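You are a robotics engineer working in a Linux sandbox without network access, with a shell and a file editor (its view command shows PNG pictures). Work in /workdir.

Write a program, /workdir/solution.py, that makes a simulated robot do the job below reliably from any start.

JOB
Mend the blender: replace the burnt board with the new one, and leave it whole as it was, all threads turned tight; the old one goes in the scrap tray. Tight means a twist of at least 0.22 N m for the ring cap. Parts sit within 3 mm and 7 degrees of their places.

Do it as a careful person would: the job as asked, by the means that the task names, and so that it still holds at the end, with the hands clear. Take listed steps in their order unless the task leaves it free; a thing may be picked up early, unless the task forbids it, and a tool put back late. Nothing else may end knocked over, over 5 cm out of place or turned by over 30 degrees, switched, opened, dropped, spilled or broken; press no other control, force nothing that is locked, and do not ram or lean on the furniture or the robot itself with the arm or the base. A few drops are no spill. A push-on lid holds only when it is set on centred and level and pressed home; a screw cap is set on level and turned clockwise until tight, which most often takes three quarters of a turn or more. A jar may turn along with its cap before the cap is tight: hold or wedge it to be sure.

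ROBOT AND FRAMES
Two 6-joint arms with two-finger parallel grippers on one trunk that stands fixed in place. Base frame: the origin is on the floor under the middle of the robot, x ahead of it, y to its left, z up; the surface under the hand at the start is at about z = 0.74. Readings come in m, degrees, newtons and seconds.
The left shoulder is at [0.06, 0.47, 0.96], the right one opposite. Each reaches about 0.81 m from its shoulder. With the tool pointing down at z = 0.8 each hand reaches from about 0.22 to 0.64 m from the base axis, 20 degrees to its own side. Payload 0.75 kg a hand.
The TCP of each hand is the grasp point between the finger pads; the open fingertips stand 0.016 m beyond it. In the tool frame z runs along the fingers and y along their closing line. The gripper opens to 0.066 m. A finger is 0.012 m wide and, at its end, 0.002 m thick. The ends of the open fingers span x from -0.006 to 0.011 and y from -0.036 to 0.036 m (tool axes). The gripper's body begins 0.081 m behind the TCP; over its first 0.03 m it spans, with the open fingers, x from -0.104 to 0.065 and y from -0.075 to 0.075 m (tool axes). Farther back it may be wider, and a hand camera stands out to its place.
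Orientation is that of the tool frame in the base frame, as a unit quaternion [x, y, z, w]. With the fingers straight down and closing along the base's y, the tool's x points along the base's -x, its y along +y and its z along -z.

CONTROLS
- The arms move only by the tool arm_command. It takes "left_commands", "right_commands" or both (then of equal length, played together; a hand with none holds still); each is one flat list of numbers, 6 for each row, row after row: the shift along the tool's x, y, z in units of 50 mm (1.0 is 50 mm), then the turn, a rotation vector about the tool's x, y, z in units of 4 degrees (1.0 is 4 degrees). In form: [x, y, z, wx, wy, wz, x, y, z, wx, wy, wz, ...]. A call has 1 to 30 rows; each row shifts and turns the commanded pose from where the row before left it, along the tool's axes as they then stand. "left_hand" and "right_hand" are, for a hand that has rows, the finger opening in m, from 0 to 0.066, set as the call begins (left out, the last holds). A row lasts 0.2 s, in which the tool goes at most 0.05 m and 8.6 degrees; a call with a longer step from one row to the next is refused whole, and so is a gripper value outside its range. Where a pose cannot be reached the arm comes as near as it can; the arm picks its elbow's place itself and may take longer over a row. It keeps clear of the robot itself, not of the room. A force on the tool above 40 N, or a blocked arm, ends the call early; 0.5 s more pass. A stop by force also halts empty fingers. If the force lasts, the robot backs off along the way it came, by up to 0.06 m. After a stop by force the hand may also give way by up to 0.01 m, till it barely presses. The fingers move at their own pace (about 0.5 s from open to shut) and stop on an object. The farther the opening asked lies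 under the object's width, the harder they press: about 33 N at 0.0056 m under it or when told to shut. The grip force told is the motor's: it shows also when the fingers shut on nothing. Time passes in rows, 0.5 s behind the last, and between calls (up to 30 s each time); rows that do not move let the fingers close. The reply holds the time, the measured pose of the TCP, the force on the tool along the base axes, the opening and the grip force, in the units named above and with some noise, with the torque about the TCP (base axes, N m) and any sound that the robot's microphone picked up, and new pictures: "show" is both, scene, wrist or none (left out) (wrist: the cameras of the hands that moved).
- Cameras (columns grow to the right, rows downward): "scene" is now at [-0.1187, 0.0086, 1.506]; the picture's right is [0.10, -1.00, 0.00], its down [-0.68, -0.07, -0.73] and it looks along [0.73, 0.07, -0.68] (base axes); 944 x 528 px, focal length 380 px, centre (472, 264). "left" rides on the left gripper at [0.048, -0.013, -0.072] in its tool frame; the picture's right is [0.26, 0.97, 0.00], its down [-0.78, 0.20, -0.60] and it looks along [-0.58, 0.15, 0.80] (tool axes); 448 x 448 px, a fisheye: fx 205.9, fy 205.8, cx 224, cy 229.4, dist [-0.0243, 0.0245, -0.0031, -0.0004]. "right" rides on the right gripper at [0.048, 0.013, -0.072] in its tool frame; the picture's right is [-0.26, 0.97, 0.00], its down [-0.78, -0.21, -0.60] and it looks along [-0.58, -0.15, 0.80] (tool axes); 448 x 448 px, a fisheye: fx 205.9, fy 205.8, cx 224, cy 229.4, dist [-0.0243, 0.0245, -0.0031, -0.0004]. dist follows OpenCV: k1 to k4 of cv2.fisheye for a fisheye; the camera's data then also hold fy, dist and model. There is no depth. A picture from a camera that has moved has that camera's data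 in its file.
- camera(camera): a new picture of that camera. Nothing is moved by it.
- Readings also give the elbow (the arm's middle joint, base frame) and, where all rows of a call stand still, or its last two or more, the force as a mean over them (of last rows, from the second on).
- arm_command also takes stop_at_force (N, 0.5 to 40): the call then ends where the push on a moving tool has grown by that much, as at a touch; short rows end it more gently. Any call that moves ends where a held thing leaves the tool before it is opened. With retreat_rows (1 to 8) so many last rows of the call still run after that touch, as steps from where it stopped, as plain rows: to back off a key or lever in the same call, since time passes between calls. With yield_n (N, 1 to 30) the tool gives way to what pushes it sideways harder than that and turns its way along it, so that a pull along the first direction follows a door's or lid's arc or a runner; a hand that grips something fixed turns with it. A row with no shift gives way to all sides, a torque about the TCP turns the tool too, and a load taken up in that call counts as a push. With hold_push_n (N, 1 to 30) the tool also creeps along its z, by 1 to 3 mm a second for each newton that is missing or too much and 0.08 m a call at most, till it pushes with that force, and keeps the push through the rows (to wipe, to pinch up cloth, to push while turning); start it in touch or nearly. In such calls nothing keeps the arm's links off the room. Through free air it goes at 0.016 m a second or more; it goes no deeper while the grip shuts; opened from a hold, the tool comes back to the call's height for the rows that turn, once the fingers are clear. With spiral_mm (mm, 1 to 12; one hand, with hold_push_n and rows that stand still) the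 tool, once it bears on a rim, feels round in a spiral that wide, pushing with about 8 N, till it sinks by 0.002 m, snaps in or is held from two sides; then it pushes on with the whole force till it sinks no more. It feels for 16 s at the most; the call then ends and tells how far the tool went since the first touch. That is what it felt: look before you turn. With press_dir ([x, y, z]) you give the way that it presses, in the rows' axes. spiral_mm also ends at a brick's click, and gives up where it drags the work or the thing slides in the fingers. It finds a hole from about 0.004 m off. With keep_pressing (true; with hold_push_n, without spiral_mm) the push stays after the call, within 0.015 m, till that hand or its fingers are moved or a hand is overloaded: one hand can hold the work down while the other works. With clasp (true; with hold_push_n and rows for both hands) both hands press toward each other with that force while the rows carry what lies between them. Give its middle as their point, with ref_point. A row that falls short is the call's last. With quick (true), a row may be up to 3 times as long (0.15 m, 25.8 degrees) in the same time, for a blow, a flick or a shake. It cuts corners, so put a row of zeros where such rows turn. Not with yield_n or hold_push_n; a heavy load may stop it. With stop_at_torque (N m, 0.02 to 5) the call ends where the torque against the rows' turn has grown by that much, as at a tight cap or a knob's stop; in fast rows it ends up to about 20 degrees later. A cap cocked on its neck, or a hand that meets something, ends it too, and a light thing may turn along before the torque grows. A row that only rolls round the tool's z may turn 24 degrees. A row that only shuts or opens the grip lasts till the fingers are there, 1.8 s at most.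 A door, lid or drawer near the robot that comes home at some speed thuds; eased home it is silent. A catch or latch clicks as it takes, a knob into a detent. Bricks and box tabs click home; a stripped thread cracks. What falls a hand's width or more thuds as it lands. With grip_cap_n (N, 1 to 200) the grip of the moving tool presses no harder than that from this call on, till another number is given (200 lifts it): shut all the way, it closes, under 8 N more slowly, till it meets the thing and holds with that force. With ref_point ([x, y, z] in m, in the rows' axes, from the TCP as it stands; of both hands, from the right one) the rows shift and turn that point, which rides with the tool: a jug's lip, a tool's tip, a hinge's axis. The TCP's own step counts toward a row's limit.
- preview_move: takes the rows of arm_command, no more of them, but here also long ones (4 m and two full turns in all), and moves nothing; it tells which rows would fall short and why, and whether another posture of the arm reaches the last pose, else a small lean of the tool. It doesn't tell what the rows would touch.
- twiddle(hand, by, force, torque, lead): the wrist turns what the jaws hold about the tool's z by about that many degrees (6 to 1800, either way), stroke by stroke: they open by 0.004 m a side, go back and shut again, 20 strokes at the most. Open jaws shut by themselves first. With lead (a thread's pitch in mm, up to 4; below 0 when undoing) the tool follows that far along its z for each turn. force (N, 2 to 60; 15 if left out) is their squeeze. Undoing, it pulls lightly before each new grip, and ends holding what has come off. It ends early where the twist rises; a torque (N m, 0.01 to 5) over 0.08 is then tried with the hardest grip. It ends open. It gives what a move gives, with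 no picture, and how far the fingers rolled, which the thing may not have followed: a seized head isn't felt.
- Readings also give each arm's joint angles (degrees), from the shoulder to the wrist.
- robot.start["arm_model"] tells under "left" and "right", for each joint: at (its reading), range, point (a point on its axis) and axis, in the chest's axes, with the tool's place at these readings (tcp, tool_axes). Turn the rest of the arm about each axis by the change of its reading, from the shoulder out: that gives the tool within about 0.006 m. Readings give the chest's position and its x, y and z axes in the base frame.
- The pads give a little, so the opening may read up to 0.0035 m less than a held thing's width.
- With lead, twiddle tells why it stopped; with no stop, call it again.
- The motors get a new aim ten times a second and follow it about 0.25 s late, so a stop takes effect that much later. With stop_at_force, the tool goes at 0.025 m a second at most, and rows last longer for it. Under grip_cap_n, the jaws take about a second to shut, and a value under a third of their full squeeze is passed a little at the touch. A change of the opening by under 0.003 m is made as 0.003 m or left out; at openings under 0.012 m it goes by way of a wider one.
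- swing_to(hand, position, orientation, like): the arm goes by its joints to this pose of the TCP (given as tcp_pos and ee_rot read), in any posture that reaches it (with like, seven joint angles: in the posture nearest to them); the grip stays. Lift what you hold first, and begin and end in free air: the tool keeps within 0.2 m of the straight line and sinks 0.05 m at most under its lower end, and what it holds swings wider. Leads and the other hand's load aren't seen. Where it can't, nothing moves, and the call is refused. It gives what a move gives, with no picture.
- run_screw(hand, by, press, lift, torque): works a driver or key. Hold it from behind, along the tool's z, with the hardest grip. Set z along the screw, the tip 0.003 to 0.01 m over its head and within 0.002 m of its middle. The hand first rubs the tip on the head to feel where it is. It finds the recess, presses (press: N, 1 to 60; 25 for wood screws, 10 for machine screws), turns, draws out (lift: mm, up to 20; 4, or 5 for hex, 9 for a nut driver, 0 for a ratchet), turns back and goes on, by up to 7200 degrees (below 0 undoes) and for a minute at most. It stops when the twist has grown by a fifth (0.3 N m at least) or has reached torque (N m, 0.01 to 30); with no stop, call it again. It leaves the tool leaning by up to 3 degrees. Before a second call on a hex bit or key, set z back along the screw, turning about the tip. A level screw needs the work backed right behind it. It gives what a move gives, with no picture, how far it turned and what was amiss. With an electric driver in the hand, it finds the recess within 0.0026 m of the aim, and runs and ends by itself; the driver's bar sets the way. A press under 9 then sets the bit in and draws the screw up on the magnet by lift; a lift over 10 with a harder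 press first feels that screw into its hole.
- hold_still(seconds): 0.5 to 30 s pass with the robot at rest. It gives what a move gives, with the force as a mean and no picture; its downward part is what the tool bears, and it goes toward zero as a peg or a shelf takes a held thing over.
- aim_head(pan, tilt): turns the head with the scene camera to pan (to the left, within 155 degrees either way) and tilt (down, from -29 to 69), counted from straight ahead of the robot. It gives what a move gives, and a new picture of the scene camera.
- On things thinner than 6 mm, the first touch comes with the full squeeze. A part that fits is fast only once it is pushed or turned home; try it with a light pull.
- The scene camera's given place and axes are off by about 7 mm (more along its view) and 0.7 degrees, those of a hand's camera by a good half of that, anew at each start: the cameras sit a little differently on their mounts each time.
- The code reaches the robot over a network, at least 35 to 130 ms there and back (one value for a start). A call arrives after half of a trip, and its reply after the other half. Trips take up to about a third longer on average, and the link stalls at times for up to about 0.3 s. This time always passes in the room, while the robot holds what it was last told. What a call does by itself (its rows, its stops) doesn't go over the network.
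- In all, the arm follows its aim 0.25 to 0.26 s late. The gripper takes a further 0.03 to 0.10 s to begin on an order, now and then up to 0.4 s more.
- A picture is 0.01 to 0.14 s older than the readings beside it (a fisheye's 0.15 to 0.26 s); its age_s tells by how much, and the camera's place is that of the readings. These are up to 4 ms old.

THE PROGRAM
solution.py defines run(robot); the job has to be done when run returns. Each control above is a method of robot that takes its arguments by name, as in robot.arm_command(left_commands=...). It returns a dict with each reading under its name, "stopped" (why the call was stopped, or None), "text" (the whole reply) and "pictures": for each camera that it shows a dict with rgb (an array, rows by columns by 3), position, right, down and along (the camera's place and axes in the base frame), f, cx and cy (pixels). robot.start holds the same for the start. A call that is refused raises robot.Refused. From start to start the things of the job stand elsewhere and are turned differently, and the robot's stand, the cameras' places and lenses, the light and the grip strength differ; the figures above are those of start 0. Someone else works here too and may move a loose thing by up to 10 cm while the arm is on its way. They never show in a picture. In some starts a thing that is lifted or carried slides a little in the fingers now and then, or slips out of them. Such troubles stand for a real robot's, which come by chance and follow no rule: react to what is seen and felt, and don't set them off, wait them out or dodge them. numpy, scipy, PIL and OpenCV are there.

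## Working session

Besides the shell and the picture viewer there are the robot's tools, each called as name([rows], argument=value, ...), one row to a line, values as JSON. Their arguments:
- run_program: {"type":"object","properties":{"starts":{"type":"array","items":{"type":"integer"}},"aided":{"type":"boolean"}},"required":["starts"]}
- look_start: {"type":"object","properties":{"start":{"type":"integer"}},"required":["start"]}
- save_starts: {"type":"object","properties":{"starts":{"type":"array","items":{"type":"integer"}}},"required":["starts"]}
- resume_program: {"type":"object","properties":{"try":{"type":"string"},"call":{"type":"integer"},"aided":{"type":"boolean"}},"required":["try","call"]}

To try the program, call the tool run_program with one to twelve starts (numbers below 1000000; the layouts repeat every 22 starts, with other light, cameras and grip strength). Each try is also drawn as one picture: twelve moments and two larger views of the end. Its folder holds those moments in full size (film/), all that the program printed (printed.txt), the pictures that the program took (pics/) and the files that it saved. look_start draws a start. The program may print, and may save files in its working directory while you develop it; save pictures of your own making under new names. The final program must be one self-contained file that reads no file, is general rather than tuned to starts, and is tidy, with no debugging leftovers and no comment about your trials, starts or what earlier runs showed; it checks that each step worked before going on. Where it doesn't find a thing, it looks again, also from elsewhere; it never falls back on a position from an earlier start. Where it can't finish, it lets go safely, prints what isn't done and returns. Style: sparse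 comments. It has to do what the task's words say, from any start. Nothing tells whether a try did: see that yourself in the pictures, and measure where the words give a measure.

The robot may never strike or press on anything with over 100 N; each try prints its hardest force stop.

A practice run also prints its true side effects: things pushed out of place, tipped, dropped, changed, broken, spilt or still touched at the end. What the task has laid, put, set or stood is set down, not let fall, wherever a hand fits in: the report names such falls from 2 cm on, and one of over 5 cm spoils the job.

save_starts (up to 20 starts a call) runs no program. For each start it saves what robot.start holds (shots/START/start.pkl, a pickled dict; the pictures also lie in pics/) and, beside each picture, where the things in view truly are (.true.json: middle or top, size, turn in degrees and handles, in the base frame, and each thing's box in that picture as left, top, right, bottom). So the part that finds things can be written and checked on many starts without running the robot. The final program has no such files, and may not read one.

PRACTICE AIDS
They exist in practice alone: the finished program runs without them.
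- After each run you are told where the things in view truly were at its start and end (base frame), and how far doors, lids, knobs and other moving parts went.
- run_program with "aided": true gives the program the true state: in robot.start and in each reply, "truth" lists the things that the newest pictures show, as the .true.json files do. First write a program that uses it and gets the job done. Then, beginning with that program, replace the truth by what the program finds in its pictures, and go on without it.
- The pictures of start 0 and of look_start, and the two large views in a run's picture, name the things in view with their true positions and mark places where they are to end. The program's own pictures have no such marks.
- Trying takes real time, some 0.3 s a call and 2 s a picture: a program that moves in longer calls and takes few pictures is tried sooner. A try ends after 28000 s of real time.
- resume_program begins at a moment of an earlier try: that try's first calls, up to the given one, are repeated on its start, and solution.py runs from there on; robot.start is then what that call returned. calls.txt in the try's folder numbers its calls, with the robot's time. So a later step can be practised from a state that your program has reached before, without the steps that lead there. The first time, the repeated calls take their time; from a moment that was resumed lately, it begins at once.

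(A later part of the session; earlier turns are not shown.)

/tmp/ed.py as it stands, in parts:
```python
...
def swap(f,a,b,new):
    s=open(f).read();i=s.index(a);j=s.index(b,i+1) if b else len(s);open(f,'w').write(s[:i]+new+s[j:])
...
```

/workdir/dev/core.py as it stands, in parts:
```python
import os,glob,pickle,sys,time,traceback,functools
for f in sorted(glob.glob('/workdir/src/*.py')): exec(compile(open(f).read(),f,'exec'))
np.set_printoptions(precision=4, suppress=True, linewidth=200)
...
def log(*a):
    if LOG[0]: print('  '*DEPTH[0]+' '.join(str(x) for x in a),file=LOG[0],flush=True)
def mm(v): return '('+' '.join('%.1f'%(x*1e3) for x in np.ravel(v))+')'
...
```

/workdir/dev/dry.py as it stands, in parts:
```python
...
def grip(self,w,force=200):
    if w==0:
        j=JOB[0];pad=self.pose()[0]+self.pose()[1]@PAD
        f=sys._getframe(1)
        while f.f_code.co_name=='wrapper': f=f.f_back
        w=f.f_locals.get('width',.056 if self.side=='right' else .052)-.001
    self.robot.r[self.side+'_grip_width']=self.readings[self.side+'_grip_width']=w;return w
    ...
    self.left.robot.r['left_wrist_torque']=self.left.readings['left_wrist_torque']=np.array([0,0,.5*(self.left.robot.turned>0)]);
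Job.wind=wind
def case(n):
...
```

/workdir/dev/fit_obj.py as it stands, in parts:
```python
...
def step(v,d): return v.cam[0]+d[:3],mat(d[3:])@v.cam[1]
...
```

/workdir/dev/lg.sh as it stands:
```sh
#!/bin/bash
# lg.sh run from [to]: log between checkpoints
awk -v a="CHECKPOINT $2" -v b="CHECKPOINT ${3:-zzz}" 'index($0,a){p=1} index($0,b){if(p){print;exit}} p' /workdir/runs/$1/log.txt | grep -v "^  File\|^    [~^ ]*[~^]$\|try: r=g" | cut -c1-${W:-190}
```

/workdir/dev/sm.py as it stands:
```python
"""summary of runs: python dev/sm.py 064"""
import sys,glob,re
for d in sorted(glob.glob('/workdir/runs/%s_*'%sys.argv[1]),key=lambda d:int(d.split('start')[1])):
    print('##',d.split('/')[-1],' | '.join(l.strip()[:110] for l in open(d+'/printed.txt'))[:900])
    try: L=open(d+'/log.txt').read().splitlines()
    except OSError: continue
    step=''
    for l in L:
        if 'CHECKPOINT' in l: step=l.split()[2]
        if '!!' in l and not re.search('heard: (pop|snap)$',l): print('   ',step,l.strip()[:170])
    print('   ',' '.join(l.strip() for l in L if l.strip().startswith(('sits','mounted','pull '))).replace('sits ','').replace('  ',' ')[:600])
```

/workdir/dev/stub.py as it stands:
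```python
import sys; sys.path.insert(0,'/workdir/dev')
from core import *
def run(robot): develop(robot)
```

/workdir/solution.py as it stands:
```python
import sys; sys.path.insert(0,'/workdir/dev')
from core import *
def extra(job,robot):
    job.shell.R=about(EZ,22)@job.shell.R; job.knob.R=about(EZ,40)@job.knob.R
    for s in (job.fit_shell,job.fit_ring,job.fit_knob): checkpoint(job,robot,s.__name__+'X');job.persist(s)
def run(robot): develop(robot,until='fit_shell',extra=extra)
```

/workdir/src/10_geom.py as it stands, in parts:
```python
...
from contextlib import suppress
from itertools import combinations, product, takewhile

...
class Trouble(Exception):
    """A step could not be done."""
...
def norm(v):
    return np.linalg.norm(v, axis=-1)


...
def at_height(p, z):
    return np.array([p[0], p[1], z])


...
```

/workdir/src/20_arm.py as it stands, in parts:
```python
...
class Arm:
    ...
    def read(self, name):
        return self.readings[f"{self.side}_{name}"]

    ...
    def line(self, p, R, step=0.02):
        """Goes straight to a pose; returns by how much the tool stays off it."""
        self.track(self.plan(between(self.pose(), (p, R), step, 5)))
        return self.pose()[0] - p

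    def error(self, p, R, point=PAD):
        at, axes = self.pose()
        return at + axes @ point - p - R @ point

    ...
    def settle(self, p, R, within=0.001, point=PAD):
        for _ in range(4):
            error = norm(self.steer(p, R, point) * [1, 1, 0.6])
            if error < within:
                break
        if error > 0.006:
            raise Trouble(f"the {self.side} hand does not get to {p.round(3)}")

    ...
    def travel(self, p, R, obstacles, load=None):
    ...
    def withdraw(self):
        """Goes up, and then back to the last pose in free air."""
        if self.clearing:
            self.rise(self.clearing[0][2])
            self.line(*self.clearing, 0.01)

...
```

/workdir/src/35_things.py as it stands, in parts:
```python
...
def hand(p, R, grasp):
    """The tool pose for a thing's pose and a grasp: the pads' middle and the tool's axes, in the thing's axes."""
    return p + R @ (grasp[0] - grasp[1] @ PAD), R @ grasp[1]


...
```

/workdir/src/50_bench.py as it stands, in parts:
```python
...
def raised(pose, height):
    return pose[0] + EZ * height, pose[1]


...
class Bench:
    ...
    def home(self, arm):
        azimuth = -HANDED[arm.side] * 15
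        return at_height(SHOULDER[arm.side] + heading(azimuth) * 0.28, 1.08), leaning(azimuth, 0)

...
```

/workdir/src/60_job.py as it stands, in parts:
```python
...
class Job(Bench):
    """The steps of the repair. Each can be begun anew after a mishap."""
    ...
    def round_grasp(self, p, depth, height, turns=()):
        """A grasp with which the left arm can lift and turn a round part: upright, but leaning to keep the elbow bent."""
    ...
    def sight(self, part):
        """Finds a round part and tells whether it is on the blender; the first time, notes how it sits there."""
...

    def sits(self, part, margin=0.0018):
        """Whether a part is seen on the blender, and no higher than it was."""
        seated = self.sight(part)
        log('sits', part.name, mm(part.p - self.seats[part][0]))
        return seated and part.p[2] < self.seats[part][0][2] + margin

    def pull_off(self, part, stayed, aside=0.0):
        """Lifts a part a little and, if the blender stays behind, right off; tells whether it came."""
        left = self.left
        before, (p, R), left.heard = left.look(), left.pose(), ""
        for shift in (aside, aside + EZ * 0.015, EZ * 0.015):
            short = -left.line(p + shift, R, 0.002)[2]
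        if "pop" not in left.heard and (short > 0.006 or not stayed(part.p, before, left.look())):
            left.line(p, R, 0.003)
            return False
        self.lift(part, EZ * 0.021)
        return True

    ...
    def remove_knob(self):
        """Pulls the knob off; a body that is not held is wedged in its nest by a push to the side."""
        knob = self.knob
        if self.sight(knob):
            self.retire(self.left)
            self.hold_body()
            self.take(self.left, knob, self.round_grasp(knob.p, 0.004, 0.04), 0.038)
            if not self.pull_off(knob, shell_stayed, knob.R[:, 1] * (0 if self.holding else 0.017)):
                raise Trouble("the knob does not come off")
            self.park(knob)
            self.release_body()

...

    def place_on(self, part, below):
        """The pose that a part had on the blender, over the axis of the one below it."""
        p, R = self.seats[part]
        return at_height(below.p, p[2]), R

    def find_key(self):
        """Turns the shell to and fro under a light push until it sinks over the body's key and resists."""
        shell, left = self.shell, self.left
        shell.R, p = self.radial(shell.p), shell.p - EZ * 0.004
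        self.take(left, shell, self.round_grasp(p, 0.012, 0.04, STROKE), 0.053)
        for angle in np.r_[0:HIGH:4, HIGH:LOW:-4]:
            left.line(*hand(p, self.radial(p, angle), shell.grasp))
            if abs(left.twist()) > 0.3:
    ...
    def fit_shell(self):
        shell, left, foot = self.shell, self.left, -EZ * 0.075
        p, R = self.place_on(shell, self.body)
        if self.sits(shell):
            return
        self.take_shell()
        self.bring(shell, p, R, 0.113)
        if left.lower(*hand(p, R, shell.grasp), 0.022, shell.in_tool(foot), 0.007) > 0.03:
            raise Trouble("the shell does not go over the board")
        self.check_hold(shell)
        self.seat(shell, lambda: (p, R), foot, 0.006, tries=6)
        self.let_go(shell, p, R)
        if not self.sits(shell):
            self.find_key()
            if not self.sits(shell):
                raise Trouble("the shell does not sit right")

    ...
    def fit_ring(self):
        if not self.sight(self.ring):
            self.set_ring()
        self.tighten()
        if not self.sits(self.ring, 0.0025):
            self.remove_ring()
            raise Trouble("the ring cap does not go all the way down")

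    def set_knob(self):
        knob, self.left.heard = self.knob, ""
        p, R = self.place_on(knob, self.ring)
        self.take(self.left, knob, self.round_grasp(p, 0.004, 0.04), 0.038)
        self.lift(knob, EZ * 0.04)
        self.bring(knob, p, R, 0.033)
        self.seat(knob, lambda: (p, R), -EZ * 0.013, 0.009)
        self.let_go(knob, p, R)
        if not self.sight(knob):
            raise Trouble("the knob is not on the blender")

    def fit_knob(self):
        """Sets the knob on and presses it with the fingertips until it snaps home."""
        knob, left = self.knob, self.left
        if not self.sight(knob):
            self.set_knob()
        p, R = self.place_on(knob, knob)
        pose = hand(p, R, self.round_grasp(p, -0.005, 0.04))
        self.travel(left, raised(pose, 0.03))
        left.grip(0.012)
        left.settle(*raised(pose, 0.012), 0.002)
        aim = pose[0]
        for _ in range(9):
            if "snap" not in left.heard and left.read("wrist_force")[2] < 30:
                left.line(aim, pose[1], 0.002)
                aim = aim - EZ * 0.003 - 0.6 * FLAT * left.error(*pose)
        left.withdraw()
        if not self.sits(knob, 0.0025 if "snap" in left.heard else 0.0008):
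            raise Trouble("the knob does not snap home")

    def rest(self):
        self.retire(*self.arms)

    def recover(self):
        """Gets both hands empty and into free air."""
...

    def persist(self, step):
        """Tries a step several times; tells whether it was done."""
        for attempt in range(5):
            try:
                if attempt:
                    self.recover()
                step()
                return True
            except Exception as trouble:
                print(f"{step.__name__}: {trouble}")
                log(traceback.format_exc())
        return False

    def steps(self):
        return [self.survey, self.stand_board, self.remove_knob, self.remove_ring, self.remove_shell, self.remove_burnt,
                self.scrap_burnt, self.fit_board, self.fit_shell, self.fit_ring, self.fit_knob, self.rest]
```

```bash
cd /workdir && cat > /tmp/e.py <<'EOF'
import sys; sys.path.insert(0,'dev'); from ed import *
swap(J,'    def sits(self','    def pull_off(self','''    def place_on(self, part, below):
        """The pose that a part had on the blender, over the axis of the one below it."""
        p, R = self.seats[part]
        return at_height(below.p, p[2]), R

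    def sits(self, part, below, margin):
        """Whether a part is seen squarely on the one below it, and no higher than it was."""
        seated, off = self.sight(part), part.p - self.place_on(part, below)[0]
        log('sits', part.name, mm(off))
        return seated and off[2] < margin and norm(off[:2]) < 0.0035

''')
s=open(J).read()
a='''    def place_on(self, part, below):
        """The pose that a part had on the blender, over the axis of the one below it."""
        p, R = self.seats[part]
        return at_height(below.p, p[2]), R

'''
i=s.rindex(a);open(J,'w').write(s[:i]+s[i+len(a):])
sub(J,'self.sits(shell)','self.sits(shell, self.body, 0.0018)',0)
sub(J,'self.sits(self.ring, 0.0025)','self.sits(self.ring, self.shell, 0.0025)')
swap(J,'    def fit_knob(self):','    def rest(self):','''    def press_knob(self):
        """Presses the knob with the fingertips until it snaps home."""
        knob, left = self.knob, self.left
        p, R = self.place_on(knob, knob)
        aim, axes = pose = hand(p, R, self.round_grasp(p, -0.005, 0.04))
        self.travel(left, raised(pose, 0.03))
        left.grip(0.012)
        left.settle(*raised(pose, 0.012), 0.002)
        for _ in range(9):
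            if "snap" not in left.heard and left.read("wrist_force")[2] < 30:
                left.line(aim, axes, 0.002)
                aim = aim - EZ * 0.003 - 0.6 * FLAT * left.error(*pose)
        left.withdraw()

    def fit_knob(self):
        knob, left = self.knob, self.left
        left.heard = ""
        if not self.sight(knob):
            self.set_knob()
        if "snap" not in left.heard:
            self.press_knob()
        if not self.sits(knob, self.ring, 0.0025 if "snap" in left.heard else 0.0008):
            raise Trouble("the knob does not snap home")

''')
sub(J,'knob, self.left.heard = self.knob, ""','knob = self.knob')
open(J,'a').write('''

def run(robot):
    job = Job(robot)
    undone = list(dropwhile(job.persist, job.steps()))
    if undone:
        job.persist(job.leave)
        print("Not done:", ", ".join(step.__name__.replace("_", " ") for step in undone))
''')
sub(J,'''    def persist(self, step):''','''    def leave(self):
        self.recover()
        self.rest()

    def persist(self, step):''')
sub(G,'combinations, product','combinations, dropwhile, product')
EOF
python /tmp/e.py; tail -c 900 src/60_job.py; cat > dev/build.py <<'EOF'
import glob,re
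s='\n\n'.join(open(f).read().strip('\n')+'\n' for f in sorted(glob.glob('/workdir/src/*.py')))
s=re.sub(r'^ *log\(.*\n','',s,flags=re.M)
s=re.sub(r'\n{4,}','\n\n\n',s)
open('/workdir/solution.py','w').write(s);compile(s,'solution.py','exec');print(s.count('\n'),'lines; longest',max(map(len,s.splitlines())))
EOF
python dev/build.py; cp dev/stub.py solution.py; sed -i 's/^Job.wind=wind/Job.wind=wind;core.shell_stayed=core.spindle_stayed=lambda *a:True/' dev/dry.py; python dev/dry.py 7 12
```

```text
   def persist(self, step):
        """Tries a step several times; tells whether it was done."""
        for attempt in range(5):
            try:
                if attempt:
                    self.recover()
                step()
                return True
            except Exception as trouble:
                print(f"{step.__name__}: {trouble}")
                log(traceback.format_exc())
        return False

    def steps(self):
        return [self.survey, self.stand_board, self.remove_knob, self.remove_ring, self.remove_shell, self.remove_burnt,
                self.scrap_burnt, self.fit_board, self.fit_shell, self.fit_ring, self.fit_knob, self.rest]


def run(robot):
    job = Job(robot)
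    undone = list(dropwhile(job.persist, job.steps()))
    if undone:
        job.persist(job.leave)
        print("Not done:", ", ".join(step.__name__.replace("_", " ") for step in undone))
1590 lines; longest 139
7 [0.42 0.12] [0.534 0.157] -90.0 ok calls 609 t 1471 pics 94 cpu 10
12 [0.42 0.22] [0.395 0.411] 203.0 ok calls 609 t 1460 pics 94 cpu 10
```

run_program(starts=[23,25,29,31,11,34,13,14,15,16,39,18], aided=true)

```text
start 23: the program ran to its end; ended at 1948 s after 1005 calls; force stops 0; side effects: none; picture: runs/066_start23/film.png
truly, at the start (base frame, m): new board middle [0.456, -0.015, 0.744], turned -156.0 degrees; handle shell middle [0.47, 0.12, 0.903], turned -90.0 degrees; ring cap middle [0.47, 0.12, 0.947], turned -90.0 degrees; top knob middle [0.47, 0.12, 0.96], turned -90.0 degrees; scrap tray top [0.51, -0.18, 0.744], turned -90.0 degrees; blender body middle [0.47, 0.12, 0.854], turned -90.0 degrees; scrap tray middle [0.51, -0.18, 0.757], turned -90.0 degrees; board block middle [0.53, 0.32, 0.748], turned -90.0 degrees
truly, at the end (base frame, m): handle shell middle [0.47, 0.12, 0.903], turned -91.0 degrees; ring cap middle [0.47, 0.12, 0.947], turned 54.0 degrees; top knob middle [0.47, 0.12, 0.96], turned -90.0 degrees; burnt board middle [0.51, -0.18, 0.749], turned 123.0 degrees; scrap tray top [0.51, -0.18, 0.744], turned -90.0 degrees; board block middle [0.528, 0.32, 0.748], turned -91.0 degrees
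fit_ring: the ring cap is not where it was
DONE 1948.4 1005 102

start 25: the program ran to its end; ended at 1884 s after 989 calls; force stops 0; side effects: none; picture: runs/066_start25/film.png
truly, at the start (base frame, m): new board middle [0.637, 0.375, 0.744], turned 8.0 degrees; handle shell middle [0.52, 0.17, 0.903], turned -90.0 degrees; ring cap middle [0.52, 0.17, 0.947], turned -90.0 degrees; top knob middle [0.52, 0.17, 0.96], turned -90.0 degrees; scrap tray top [0.56, -0.13, 0.744], turned -90.0 degrees; blender body middle [0.52, 0.17, 0.854], turned -90.0 degrees; board block middle [0.58, 0.37, 0.748], turned -90.0 degrees; scrap tray middle [0.56, -0.13, 0.757], turned -90.0 degrees
truly, at the end (base frame, m): handle shell middle [0.52, 0.17, 0.903], turned -92.0 degrees; ring cap middle [0.52, 0.17, 0.947], turned 54.0 degrees; top knob middle [0.52, 0.17, 0.96], turned -90.0 degrees; burnt board middle [0.559, -0.133, 0.749], turned -114.0 degrees; scrap tray top [0.56, -0.13, 0.744], turned -90.0 degrees; board block middle [0.58, 0.37, 0.748], turned -90.0 degrees
DONE 1883.6 989 99

start 29: the program ran to its end; ended at 2080 s after 1046 calls; force stops 0; side effects: none; picture: runs/066_start29/film.png
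truly, at the start (base frame, m): new board middle [0.534, 0.157, 0.744], turned -180.0 degrees; handle shell middle [0.42, 0.12, 0.903], turned -90.0 degrees; ring cap middle [0.42, 0.12, 0.947], turned -90.0 degrees; top knob middle [0.42, 0.12, 0.96], turned -90.0 degrees; scrap tray top [0.46, -0.18, 0.744], turned -90.0 degrees; blender body middle [0.42, 0.12, 0.854], turned -90.0 degrees; board block middle [0.48, 0.32, 0.748], turned -90.0 degrees; scrap tray middle [0.46, -0.18, 0.757], turned -90.0 degrees
truly, at the end (base frame, m): handle shell middle [0.42, 0.12, 0.903], turned -90.0 degrees; ring cap middle [0.42, 0.12, 0.947], turned 11.0 degrees; top knob middle [0.42, 0.12, 0.96], turned -90.0 degrees; burnt board middle [0.462, -0.18, 0.749], turned 127.0 degrees; scrap tray top [0.461, -0.18, 0.744], turned -90.0 degrees; board block middle [0.48, 0.32, 0.748], turned -91.0 degrees
stand_board: it found no way there; nothing moved
fit_shell: the shell is not where it was
DONE 2080.1 1046 104

start 31: the program ran to its end; ended at 1953 s after 984 calls; force stops 0; side effects: none; picture: runs/066_start31/film.png
truly, at the start (base frame, m): new board middle [0.51, 0.174, 0.744], turned -121.0 degrees; handle shell middle [0.47, 0.07, 0.903], turned -90.0 degrees; ring cap middle [0.47, 0.07, 0.947], turned -90.0 degrees; top knob middle [0.47, 0.07, 0.96], turned -90.0 degrees; scrap tray top [0.51, -0.23, 0.744], turned -90.0 degrees; blender body middle [0.47, 0.07, 0.854], turned -90.0 degrees; scrap tray middle [0.51, -0.23, 0.757], turned -90.0 degrees
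truly, at the end (base frame, m): handle shell middle [0.47, 0.07, 0.903], turned -88.0 degrees; ring cap middle [0.47, 0.07, 0.947], turned 40.0 degrees; top knob middle [0.47, 0.07, 0.96], turned -90.0 degrees; burnt board middle [0.513, -0.228, 0.749], turned 118.0 degrees; scrap tray top [0.51, -0.23, 0.744], turned -90.0 degrees
DONE 1952.9 984 98

start 11: the program ran to its end; ended at 3443 s after 1571 calls; force stops 0; side effects: none; picture: runs/066_start11/film.png
truly, at the start (base frame, m): new board middle [0.39, 0.204, 0.744], turned 148.0 degrees; handle shell middle [0.47, 0.17, 0.903], turned -90.0 degrees; ring cap middle [0.47, 0.17, 0.947], turned -90.0 degrees; top knob middle [0.47, 0.17, 0.96], turned -90.0 degrees; scrap tray top [0.51, -0.13, 0.744], turned -90.0 degrees; blender body middle [0.47, 0.17, 0.854], turned -90.0 degrees; board block middle [0.53, 0.37, 0.748], turned -90.0 degrees; scrap tray middle [0.51, -0.13, 0.757], turned -90.0 degrees
truly, at the end (base frame, m): new board middle [0.459, 0.17, 0.899], turned -87.0 degrees; burnt board middle [0.519, -0.123, 0.749], turned -144.0 degrees; scrap tray top [0.51, -0.13, 0.744], turned -90.0 degrees; scrap tray middle [0.51, -0.13, 0.757], turned -90.0 degrees; blender body middle [0.47, 0.17, 0.854], turned -87.0 degrees; leaflet middle [0.774, 0.088, 0.873], turned -91.0 degrees
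remove_knob: the knob does not come off
remove_knob: the knob does not come off
remove_knob: the knob does not come off
fit_shell: left arm: stopped in row 6 (left hand): the held thing left the tool; the commanded pose is now the measured one
fit_shell: the shell is not to be found
fit_shell: the shell is not to be found
fit_shell: the shell is not to be found
fit_shell: the shell is not to be found
FAILED in fit_shell Trouble('given up')

start 34: the program ran to its end; ended at 1863 s after 925 calls; force stops 0; side effects: none; picture: runs/066_start34/film.png
truly, at the start (base frame, m): new board middle [0.395, 0.411, 0.744], turned 113.0 degrees; handle shell middle [0.42, 0.22, 0.903], turned -90.0 degrees; ring cap middle [0.42, 0.22, 0.947], turned -90.0 degrees; top knob middle [0.42, 0.22, 0.96], turned -90.0 degrees; scrap tray top [0.46, -0.08, 0.744], turned -90.0 degrees; blender body middle [0.42, 0.22, 0.854], turned -90.0 degrees; board block middle [0.48, 0.42, 0.748], turned -90.0 degrees
truly, at the end (base frame, m): handle shell middle [0.42, 0.22, 0.903], turned -94.0 degrees; ring cap middle [0.42, 0.22, 0.947], turned 71.0 degrees; top knob middle [0.42, 0.22, 0.96], turned -91.0 degrees; burnt board middle [0.467, -0.082, 0.749], turned -90.0 degrees; scrap tray top [0.46, -0.081, 0.744], turned -90.0 degrees; board block middle [0.481, 0.42, 0.748], turned -91.0 degrees; blender body middle [0.42, 0.22, 0.854], turned -90.0 degrees
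DONE 1862.7 925 93

start 13: the program ran to its end; ended at 1953 s after 977 calls; force stops 0; side effects: none; picture: runs/066_start13/film.png
truly, at the start (base frame, m): new board middle [0.515, 0.181, 0.744], turned -76.0 degrees; handle shell middle [0.42, 0.12, 0.903], turned -90.0 degrees; ring cap middle [0.42, 0.12, 0.947], turned -90.0 degrees; top knob middle [0.42, 0.12, 0.96], turned -90.0 degrees; scrap tray top [0.46, -0.18, 0.744], turned -90.0 degrees; blender body middle [0.42, 0.12, 0.854], turned -90.0 degrees; board block middle [0.48, 0.32, 0.748], turned -90.0 degrees; scrap tray middle [0.46, -0.18, 0.757], turned -90.0 degrees
truly, at the end (base frame, m): handle shell middle [0.42, 0.12, 0.903], turned -88.0 degrees; ring cap middle [0.42, 0.12, 0.947], turned 68.0 degrees; top knob middle [0.42, 0.12, 0.96], turned -90.0 degrees; burnt board middle [0.463, -0.178, 0.749], turned 125.0 degrees; scrap tray top [0.46, -0.18, 0.744], turned -90.0 degrees; board block middle [0.479, 0.32, 0.748], turned -92.0 degrees
DONE 1953.2 977 97

start 14: the program ran to its end; ended at 2034 s after 1052 calls; force stops 0; side effects: none; picture: runs/066_start14/film.png
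truly, at the start (base frame, m): new board middle [0.604, 0.15, 0.744], turned -30.0 degrees; handle shell middle [0.47, 0.12, 0.903], turned -90.0 degrees; ring cap middle [0.47, 0.12, 0.947], turned -90.0 degrees; top knob middle [0.47, 0.12, 0.96], turned -90.0 degrees; scrap tray top [0.51, -0.18, 0.744], turned -90.0 degrees; blender body middle [0.47, 0.12, 0.854], turned -90.0 degrees; scrap tray middle [0.51, -0.18, 0.757], turned -90.0 degrees; board block middle [0.53, 0.32, 0.748], turned -90.0 degrees
truly, at the end (base frame, m): handle shell middle [0.47, 0.119, 0.903], turned -94.0 degrees; ring cap middle [0.47, 0.12, 0.947], turned 65.0 degrees; top knob middle [0.47, 0.12, 0.96], turned -91.0 degrees; burnt board middle [0.512, -0.18, 0.749], turned 124.0 degrees; scrap tray top [0.51, -0.181, 0.744], turned -90.0 degrees; board block middle [0.532, 0.32, 0.748], turned -91.0 degrees
remove_ring: left arm: stopped in row 15 (left hand): the held thing left the tool; the commanded pose is now the measured one
DONE 2034.2 1052 104

start 15: the program ran to its end; ended at 2022 s after 995 calls; force stops 0; side effects: none; picture: runs/066_start15/film.png
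truly, at the start (base frame, m): new board middle [0.301, 0.239, 0.744], turned -10.0 degrees; handle shell middle [0.42, 0.12, 0.903], turned -90.0 degrees; ring cap middle [0.42, 0.12, 0.947], turned -90.0 degrees; top knob middle [0.42, 0.12, 0.96], turned -90.0 degrees; scrap tray top [0.46, -0.18, 0.744], turned -90.0 degrees; blender body middle [0.42, 0.12, 0.854], turned -90.0 degrees; scrap tray middle [0.46, -0.18, 0.757], turned -90.0 degrees
truly, at the end (base frame, m): handle shell middle [0.42, 0.119, 0.903], turned -91.0 degrees; ring cap middle [0.42, 0.12, 0.947], turned -19.0 degrees; top knob middle [0.42, 0.12, 0.96], turned -89.0 degrees; burnt board middle [0.481, -0.157, 0.749], turned 121.0 degrees; scrap tray top [0.46, -0.18, 0.744], turned -90.0 degrees; board block middle [0.479, 0.32, 0.748], turned -90.0 degrees
scrap_burnt: the burnt board has left the fingers
fit_ring: the ring cap is not where it was
DONE 2022.0 995 100

start 16: the program ran to its end; ended at 1845 s after 932 calls; force stops 0; side effects: none; picture: runs/066_start16/film.png
truly, at the start (base frame, m): new board middle [0.612, 0.379, 0.744], turned -126.0 degrees; handle shell middle [0.42, 0.17, 0.903], turned -90.0 degrees; ring cap middle [0.42, 0.17, 0.947], turned -90.0 degrees; top knob middle [0.42, 0.17, 0.96], turned -90.0 degrees; scrap tray top [0.46, -0.13, 0.744], turned -90.0 degrees; blender body middle [0.42, 0.17, 0.854], turned -90.0 degrees; board block middle [0.48, 0.37, 0.748], turned -90.0 degrees
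truly, at the end (base frame, m): handle shell middle [0.42, 0.171, 0.903], turned -91.0 degrees; ring cap middle [0.42, 0.17, 0.947], turned 65.0 degrees; top knob middle [0.42, 0.17, 0.96], turned -91.0 degrees; burnt board middle [0.462, -0.128, 0.749], turned 161.0 degrees; scrap tray top [0.46, -0.13, 0.744], turned -90.0 degrees; board block middle [0.48, 0.369, 0.748], turned -91.0 degrees
DONE 1845.0 932 93

start 39: the program ran to its end; ended at 1998 s after 1024 calls; force stops 0; side effects: none; picture: runs/066_start39/film.png
truly, at the start (base frame, m): new board middle [0.364, -0.015, 0.744], turned 169.0 degrees; handle shell middle [0.37, 0.12, 0.903], turned -90.0 degrees; ring cap middle [0.37, 0.12, 0.947], turned -90.0 degrees; top knob middle [0.37, 0.12, 0.96], turned -90.0 degrees; scrap tray top [0.41, -0.18, 0.744], turned -90.0 degrees; blender body middle [0.37, 0.12, 0.854], turned -90.0 degrees; scrap tray middle [0.41, -0.18, 0.757], turned -90.0 degrees; board block middle [0.43, 0.32, 0.748], turned -90.0 degrees
truly, at the end (base frame, m): handle shell middle [0.37, 0.12, 0.903], turned -91.0 degrees; ring cap middle [0.37, 0.12, 0.947], turned 69.0 degrees; top knob middle [0.37, 0.12, 0.96], turned -90.0 degrees; burnt board middle [0.411, -0.179, 0.749], turned 132.0 degrees; scrap tray top [0.41, -0.18, 0.744], turned -90.0 degrees; board block middle [0.429, 0.321, 0.748], turned -90.0 degrees
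remove_burnt: the left hand does not get to [0.276 0.064 0.765]
DONE 1998.2 1024 100

start 18: the program ran to its end; ended at 1934 s after 998 calls; force stops 0; side effects: none; picture: runs/066_start18/film.png
truly, at the start (base frame, m): new board middle [0.576, 0.235, 0.744], turned -101.0 degrees; handle shell middle [0.47, 0.12, 0.903], turned -90.0 degrees; ring cap middle [0.47, 0.12, 0.947], turned -90.0 degrees; top knob middle [0.47, 0.12, 0.96], turned -90.0 degrees; scrap tray top [0.51, -0.18, 0.744], turned -90.0 degrees; blender body middle [0.47, 0.12, 0.854], turned -90.0 degrees; scrap tray middle [0.51, -0.18, 0.757], turned -90.0 degrees
truly, at the end (base frame, m): handle shell middle [0.47, 0.119, 0.903], turned -90.0 degrees; ring cap middle [0.47, 0.12, 0.947], turned 10.0 degrees; top knob middle [0.47, 0.12, 0.96], turned -94.0 degrees; burnt board middle [0.512, -0.178, 0.749], turned 122.0 degrees; scrap tray top [0.51, -0.18, 0.744], turned -90.0 degrees; board block middle [0.528, 0.32, 0.748], turned -91.0 degrees
DONE 1934.5 998 97
```

```bash
cd /workdir; python dev/sm.py 066 | sed 's/\([0-9]\.[0-9]\)[0-9]*/\1/g' | cut -c1-330; W=170 dev/lg.sh 066_start11 fit_shell | grep -v "pic\|refine\|search" | head -60
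```

```text
## 066_start11 remove_knob: the knob does not come off | remove_knob: the knob does not come off | remove_knob: the knob does not come off | fit_shell: left arm: stopped in row 6 (left hand): the held thing left the tool; the commanded pose is now the | fit_shell: the shell is not to be found | fit_shell: the shell is not to be 
    fit_shell !! heard: thud
    fit_shell !! stopped stopped in row 6 (left hand): the held thing left the tool; the commanded pose is now the measured one
    pull 26.9 8.1 pull 22.2 8.1 pull 19.5 6.3 pull 87.2 4.2 mounted 96.1 160.6 shell (-13.1 307.9 -127.2)
## 066_start13 DONE 1953.2 977 97
    pull 91.1 1.9 mounted 78.7 143.5 shell (43.5 310.7 -125.3) shell (0.3 -0.3 -0.5) ring cap (0.1 0.7 0.1) knob (-0.2 -0.4 0.1)
## 066_start14 remove_ring: left arm: stopped in row 15 (left hand): the held thing left the tool; the commanded pose is now  | DONE 2034.2 1052 104
    remove_ring !! stopped stopped in row 15 (left hand): the held thing left the tool; the commanded pose is now the measured one
    pull 66.3 13.9 mounted 95.7 178.1 shell (91.5 428.6 -126.7) shell (-5.6 0.4 1.1) shell (0.1 0.2 -0.1) ring cap (0.8 -0.4 1.0) knob (0.6 -0.9 0.3)
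## 066_start15 scrap_burnt: the burnt board has left the fingers | fit_ring: the ring cap is not where it was | DONE 2022.0 995 100
    pull 96.8 23.4 mounted 101.7 176.5 shell (-21.5 310.9 -125.9) shell (0.1 0.0 -0.0) ring cap (0.6 -0.7 -0.1) knob (-0.5 -0.3 -0.4)
## 066_start16 DONE 1845.0 932 93
    pull 67.0 25.0 mounted 109.0 189.9 shell (-74.9 355.5 -125.2) shell (0.3 0.0 0.1) ring cap (0.2 -0.1 -0.3) knob (-0.3 0.2 0.2)
## 066_start18 DONE 1934.5 998 97
    pull 88.0 3.1 mounted 89.4 151.0 shell (-33.6 315.1 -125.0) shell (-0.8 -0.4 0.2) ring cap (0.6 0.4 0.1) knob (-0.3 -0.4 -0.1)
## 066_start23 fit_ring: the ring cap is not where it was | DONE 1948.4 1005 102
    pull 58.0 7.9 mounted 77.8 135.4 shell (-6.3 489.5 -126.2) shell (-0.1 -0.3 -0.1) ring cap (0.7 1.0 -0.2) knob (-0.3 -0.3 0.0)
## 066_start25 DONE 1883.6 989 99
    pull 32.7 -6.5 mounted 96.9 195.0 shell (-28.6 314.4 -126.7) shell (0.2 0.3 -2.1) ring cap (0.4 0.3 -0.7) knob (-0.6 -0.1 0.2)
## 066_start29 stand_board: it found no way there; nothing moved | fit_shell: the shell is not where it was | DONE 2080.1 1046 104
    stand_board !! refused swing_to it found no way there; nothing moved
    pull 74.9 40.6 mounted 104.8 184.0 shell (45.0 312.5 -125.4) shell (91.1 292.0 -124.9) shell (-0.9 -0.7 -0.4) ring cap (1.1 0.5 -0.1) knob (-0.8 -0.4 -0.0)
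## 066_start31 DONE 1952.9 984 98
    pull 65.2 5.3 mounted 132.6 214.2 shell (-33.0 480.8 -126.9) shell (0.2 -0.2 -0.4) ring cap (0.2 0.1 0.1) knob (-0.2 -0.3 -0.6)
## 066_start34 DONE 1862.7 925 93
    pull 65.5 11.9 mounted 95.6 160.2 shell (104.1 424.8 -125.2) shell (0.2 -0.1 -0.7) ring cap (0.9 0.4 0.4) knob (-0.4 -0.3 -0.1)
## 066_start39 remove_burnt: the left hand does not get to [0.2 0.0 0.7] | DONE 1998.2 1024 100
    pull 78.5 15.2 mounted 132.0 228.3 shell (99.1 359.9 -128.7) shell (-0.3 0.1 -0.4) ring cap (0.6 0.4 0.4) knob (-0.3 -0.2 0.1)
== CHECKPOINT fit_shell call 869 t 1850.5 real 610 cpu 41
find shell
  inspect shell (460.0 490.0 815.0)[yaw 2.9 z [ 0.  0. 90.]] TRUE [0.464, 0.478, 0.777] yaw -53.0 tilt 0 z [0.74, 0.815]
    travel -> l (446.8 507.1 881.8) err (0.5 -0.6 -4.3) q [-11.  11. 114.  20.  47.  65.]
    grip -> l (0.066,) 0.0658 0.1N
    travel -> l (460.7 485.0 885.0) err (0.4 1.6 5.4) q [ -2.  15. 103.   4.  60. -86.]
  inspect -> True shell (459.8 489.8 813.2)[yaw 2.9 z [ 0.   0.  89.9]] TRUE [0.464, 0.478, 0.777] yaw -53.0 tilt 0 z [0.74, 0.815]
find -> <core.Arm object at 0x7fe39f539160> shell (459.8 489.8 813.2)[yaw 2.9 z [ 0.   0.  89.9]] TRUE [0.464, 0.478, 0.777] yaw -53.0 tilt 0 z [0.74, 0.815]
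sits shell (-13.1 307.9 -127.2)
take shell (459.8 489.8 813.2)[yaw 2.9 z [ 0.  0. 90.]] TRUE [0.464, 0.478, 0.777] yaw -53.0 tilt 0 z [0.74, 0.815]
  travel -> l (462.6 489.9 853.0) err (2.9 -0.4 8.1) q [ -3.  17. 108.   4.  50.  -1.]
  grip -> l (0.066,) 0.0658 0.0N
  line -> l (462.6 489.9 845.0) err (0.2 0.3 0.7) F [2.1, -0.1, 4.2] Tz 0.00
  glance shell (459.8 489.8 813.2)[yaw 2.9 z [ 0.  0. 90.]] TRUE [0.464, 0.478, 0.777] yaw -53.0 tilt 0 z [0.74, 0.815]
  glance -> None shell (460.1 489.8 813.5)[yaw 2.9 z [ 0.1  0.  89.9]] TRUE [0.464, 0.478, 0.777] yaw -53.0 tilt 0 z [0.74, 0.815]
  line -> l (462.8 489.9 831.2) err (0.9 -0.1 0.4) F [1.6, 0.4, 3.6] Tz 0.03
  lower (462.8 489.9 813.2)
    line -> l (462.8 489.9 828.6) err (0.7 0.2 0.8) F [1.1, 0.0, 4.0] Tz -0.02
    line -> l (462.8 489.9 825.6) err (0.0 0.1 -0.3) F [1.5, -0.4, 3.5] Tz -0.01
    line -> l (462.8 489.9 822.3) err (-0.1 0.3 -0.5) F [2.1, 0.0, 3.1] Tz -0.02
    line -> l (462.8 489.9 818.8) err (-0.1 0.1 0.1) F [1.6, 0.6, 3.8] Tz -0.04
    line -> l (462.8 489.9 815.8) err (-0.1 -0.4 0.2) F [0.8, 0.7, 3.7] Tz -0.03
    line -> l (462.8 489.9 813.2) err (-0.3 -0.1 0.1) F [1.6, -1.1, 3.5] Tz -0.04
  lower -> (0.1)
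  grip -> l (0,) 0.0507 32.9N
take -> None shell (460.1 489.8 813.5)[yaw 2.9 z [ 0.1  0.  89.9]] TRUE [0.464, 0.478, 0.778] yaw -53.0 tilt 0 z [0.74, 0.815]
line -> l (462.8 489.4 825.5) err (-0.6 0.6 -0.2) F [-0.9, -0.2, -6.9] Tz 0.02
line -> l (462.2 490.0 925.3) err (-0.3 0.1 0.2) F [0.1, 0.5, -4.8] Tz 0.01
!! heard: thud
!! stopped stopped in row 6 (left hand): the held thing left the tool; the commanded pose is now the measured one
Traceback (most recent call last):
core.Trouble: left arm: stopped in row 6 (left hand): the held thing left the tool; the commanded pose is now the measured one

grip -> l (0.016,) 0.0160 0.1N
grip -> r (0.066,) 0.0658 0.1N
line -> r (330.5 -542.5 1080.0) err (0.2 -1.4 0.1) F [9.1, -3.0, 4.3] Tz -0.02
find shell
  inspect shell (487.1 418.1 815.0)[yaw -6.8 z [ 1.1  0.  88.9]] TRUE [0.489, 0.484, 0.767] yaw -3.0 tilt 92 z [0.728, 0.806]
    travel -> l (477.0 437.2 881.8) err (5.6 -0.9 16.0) q [ -1.  13. 107.  20.  49.  66.]
    grip -> l (0.066,) 0.0659 0.1N
    travel -> l (486.9 413.1 885.0) err (-0.2 0.9 7.0) q [  7.  20.  96.   4.  63. -85.]
  inspect -> False shell (487.1 418.1 815.0)[yaw -6.8 z [ 1.1  0.  88.9]] TRUE [0.489, 0.484, 0.767] yaw -3.0 tilt 92 z [0.728, 0.806]
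  inspect shell (524.0 -52.0 815.0)[yaw -6.8 z [ 1.1  0.  88.9]] TRUE [0.489, 0.484, 0.767] yaw -3.0 tilt 92 z [0.728, 0.806]
    travel -> l (501.8 -21.2 874.0) err (1.4 -0.3 10.1) q [ 48.  49.  52.   4.  47. 128.]
    grip -> l (0.066,) 0.0659 0.0N
    travel -> l (496.0 -26.3 874.0) err (2.7 0.0 11.3) q [  49.   49.   52.    4.   47. -130.]
  inspect -> False shell (524.0 -52.0 815.0)[yaw -6.8 z [ 1.1  0.  88.9]] TRUE [0.489, 0.484, 0.767] yaw -3.0 tilt 92 z [0.728, 0.806]
  inspect shell (542.0 12.0 815.0)[yaw -6.8 z [ 1.1  0.  88.9]] TRUE [0.489, 0.484, 0.767] yaw -3.0 tilt 92 z [0.728, 0.806]
    travel -> l (544.9 49.9 874.0) err (1.5 -0.9 14.4) q [34. 55. 40. 30. 67. 67.]
    grip -> l (0.066,) 0.0659 0.1N
    travel -> l (490.1 14.5 862.2) err (2.3 -1.9 13.6) q [  58.   48.   62.  -45.   53. -147.]
  inspect -> False shell (542.0 12.0 815.0)[yaw -6.8 z [ 1.1  0.  88.9]] TRUE [0.489, 0.484, 0.767] yaw -3.0 tilt 92 z [0.728, 0.806]
  travel -> l (330.5 542.5 1080.0) err (3.4 -0.2 -2.1) q [-15. -14. 102.   4.  92.  -1.]
  travel -> l (609.3 466.3 1073.2) err (-2.1 0.9 12.4) q [  5.  30.  45. -10.  88.  34.]
```

View /workdir/runs/066_start11/film.png

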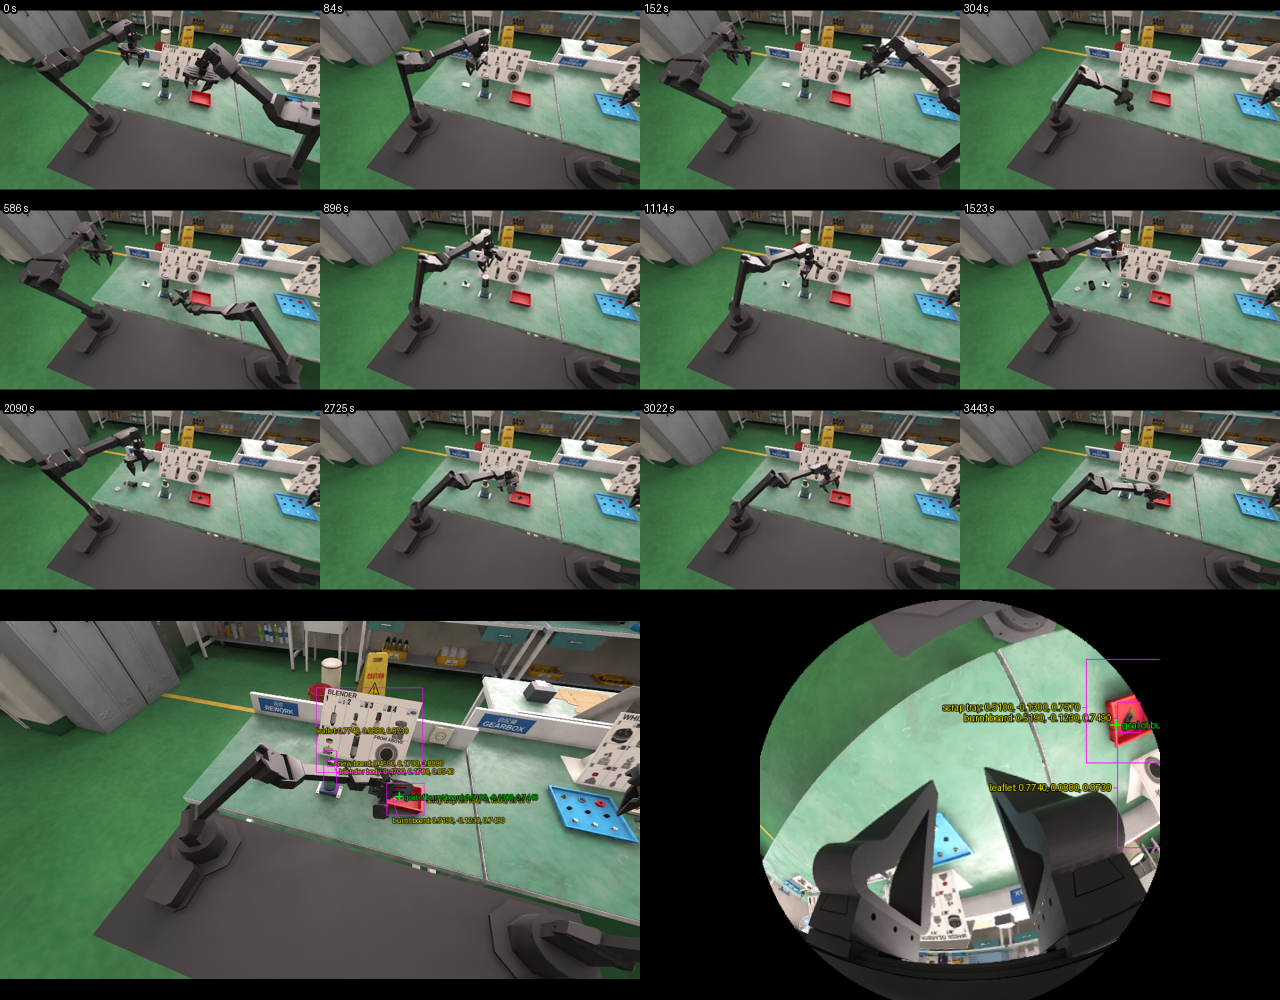

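```bash
cd /workdir && W=170 dev/lg.sh 066_start11 remove_knob remove_ring | grep -v "pic\|search\|inspect\|travel\|^    line\|^    [a-z]*[.(]\|^    raise\|Traceback" | head -75
```

```text
== CHECKPOINT remove_knob call 201 t 424.6 real 173 cpu 20
find knob
    grip -> l (0.066,) 0.0658 0.0N
    refine 0.92 moved (-0.6 -0.0 -0.4) [ 0. -0. -0.]
find -> <core.Arm object at 0x7fe39f539160> knob (472.9 182.1 966.6)[yaw 1.3 z [ 0.  0. 90.]] TRUE [0.47, 0.17, 0.96] yaw -90.0 tilt 0 z [0.954, 0.967]
grip -> r (0.066,) 0.0659 0.2N
line -> r (438.0 130.8 844.1) err (0.2 -0.8 1.2) F [-6.1, -9.6, 5.9] Tz -0.05
refine 0.28 moved (0.5 -2.4 0.2) [ 0.1  0.  -1.1]
refine 0.25 moved (-1.8 -1.0 2.3) [-0.1 -0.1 -1.9]
refine 0.25 moved (-2.0 3.3 0.9) [ 0.  -0.1 -1.5]
refine 0.19 moved (-1.2 3.2 0.6) [ 0.  -0.1 -0.5]
refine 0.19 moved (2.1 2.9 1.0) [-0.   0.1  0.3]
refine 0.29 moved (-12.0 1.6 2.3) [-0.  -0.  -0.8]
grip -> r (0.066,) 0.0659 0.0N
line -> r (429.4 118.6 844.1) err (-0.4 0.6 -1.5) F [7.1, 9.8, -9.2] Tz -0.05
take knob (472.9 182.1 966.6)[yaw -34.9 z [ 0.  0. 90.]] TRUE [0.47, 0.17, 0.96] yaw -90.0 tilt 0 z [0.954, 0.967]
  grip -> l (0.055999999999999994,) 0.0559 0.0N
  line -> l (475.9 180.0 1006.1) err (-0.1 -0.2 -1.3) F [-2.2, 2.2, 1.0] Tz -0.01
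  glance knob (472.9 182.1 966.6)[yaw -34.9 z [ 0.  0. 90.]] TRUE [0.47, 0.17, 0.96] yaw -90.0 tilt 0 z [0.954, 0.967]
    refine 0.86 moved (0.1 -0.1 0.0) [ 0. -0.  0.]
  glance -> None knob (473.1 182.0 966.6)[yaw -34.9 z [ 0.  0. 90.]] TRUE [0.47, 0.17, 0.96] yaw -90.0 tilt 0 z [0.954, 0.967]
  line -> l (476.1 179.9 992.1) err (0.2 -0.2 -0.9) F [7.3, -6.2, 3.3] Tz -0.07
  lower (476.0 179.9 974.1)
  lower -> (0.7)
  grip -> l (0,) 0.0365 32.7N
take -> None knob (473.1 182.0 966.6)[yaw -34.9 z [ 0.  0. 90.]] TRUE [0.47, 0.17, 0.96] yaw -90.0 tilt 0 z [0.954, 0.967]
pull_off knob grasp (0.3 -0.0 -3.5)
  line -> l (485.8 193.8 974.7) err (-4.1 -6.7 0.6) F [-12.2, 3.1, -0.7] Tz 0.05
  line -> l (485.8 193.8 989.7) err (-3.7 -3.9 -1.9) F [-3.6, -0.3, -10.4] Tz -0.02
  line -> l (476.1 179.8 989.7) err (2.5 2.6 -0.8) F [6.1, -1.9, -4.9] Tz -0.04
  pull 26.95574 8.184371
  line -> l (476.1 179.8 974.7) err (1.4 2.5 1.0) F [11.6, -7.3, 1.2] Tz -0.02
pull_off -> False knob (473.1 182.0 966.6)[yaw -34.9 z [ 0.  0. 90.]] TRUE [0.471, 0.173, 0.96] yaw -91.0 tilt 1 z [0.953, 0.967] grasp (0.3 -0.0 -3.5)
core.Trouble: the knob does not come off

grip -> l (0.052700000000000004,) 0.0526 0.0N
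line -> l (475.9 180.0 1014.1) err (0.2 0.2 -0.8) F [-10.2, 9.0, -4.6] Tz 0.03
grip -> r (0.066,) 0.0659 0.0N
line -> r (330.5 -542.5 1080.0) err (1.4 -0.0 -0.2) F [9.2, -2.0, 4.7] Tz -0.02
find knob
    grip -> l (0.066,) 0.0657 0.0N
    refine 0.87 moved (0.3 -0.2 0.0) [-0. -0. -0.]
find -> <core.Arm object at 0x7fe39f539160> knob (472.4 181.8 966.6)[yaw -34.9 z [ 0.1  0.  89.9]] TRUE [0.47, 0.17, 0.96] yaw -90.0 tilt 0 z [0.954, 0.967]
grip -> r (0.066,) 0.0659 0.1N
line -> r (438.0 130.8 844.1) err (-0.2 -0.7 1.2) F [-7.1, -9.5, 6.0] Tz 0.04
refine 0.32 moved (0.2 -0.3 0.5) [ 0.1  0.1 -0.9]
refine 0.19 moved (-2.0 1.1 2.6) [ 0.  -0.  -2.4]
refine 0.25 moved (-2.2 0.6 1.1) [-0.  -0.1 -1.4]
refine 0.16 moved (-2.4 2.6 -0.2) [ 0.1 -0.  -1.1]
refine 0.22 moved (2.9 1.7 1.6) [ 0.1  0.1 -2.2]
refine 0.19 moved (-11.2 -0.7 2.1) [-0.  -0.1 -0.5]
grip -> r (0.066,) 0.0659 0.1N
line -> r (429.4 118.6 844.1) err (0.9 0.4 -1.0) F [7.3, 10.1, -8.1] Tz 0.05
take knob (472.4 181.8 966.6)[yaw -34.9 z [ 0.  0. 90.]] TRUE [0.47, 0.17, 0.96] yaw -90.0 tilt 0 z [0.954, 0.967]
  grip -> l (0.055999999999999994,) 0.0557 0.1N
  line -> l (475.0 180.0 1006.1) err (0.1 0.9 -3.5) F [5.6, -3.2, 1.5] Tz -0.03
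  glance knob (472.4 181.8 966.6)[yaw -34.9 z [ 0.  0. 90.]] TRUE [0.47, 0.17, 0.96] yaw -90.0 tilt 0 z [0.954, 0.967]
    refine 0.88 moved (0.3 0.1 -0.0) [ 0. -0.  0.]
  glance -> None knob (472.7 181.9 966.6)[yaw -34.9 z [ 0.  0. 90.]] TRUE [0.47, 0.17, 0.96] yaw -90.0 tilt 0 z [0.954, 0.967]
  line -> l (475.9 179.6 992.1) err (0.3 0.5 0.9) F [-4.6, 3.6, 0.3] Tz -0.03
  lower (475.6 179.8 974.1)
  lower -> (1.0)
  grip -> l (0,) 0.0365 32.7N
take -> None knob (472.7 181.9 966.6)[yaw -34.9 z [ 0.  0. 90.]] TRUE [0.47, 0.17, 0.96] yaw -90.0 tilt 0 z [0.954, 0.967]
pull_off knob grasp (-0.6 -0.0 -3.0)
  line -> l (484.8 194.1 975.1) err (-4.2 -7.2 0.0) F [-7.9, 0.5, 0.3] Tz 0.05
  line -> l (484.8 194.1 990.1) err (-3.7 -4.3 -9.2) F [-12.1, 5.5, -9.6] Tz 0.06
  line -> l (475.0 180.1 990.1) err (1.0 2.6 -5.8) F [0.6, 1.7, -11.0] Tz -0.02
  pull 22.214056 8.176831
  line -> l (475.0 180.1 975.1) err (1.1 1.9 0.6) F [13.0, -8.4, 1.9] Tz 0.00
pull_off -> False knob (472.7 181.9 966.6)[yaw -34.9 z [ 0.  0. 90.]] TRUE [0.471, 0.172, 0.96] yaw -91.0 tilt 1 z [0.953, 0.967] grasp (-0.6 -0.0 -3.0)
core.Trouble: the knob does not come off

grip -> l (0.052700000000000004,) 0.0526 0.2N
line -> l (475.4 179.7 1014.1) err (-0.4 -0.7 -0.6) F [-4.3, 3.3, -1.9] Tz 0.00
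```

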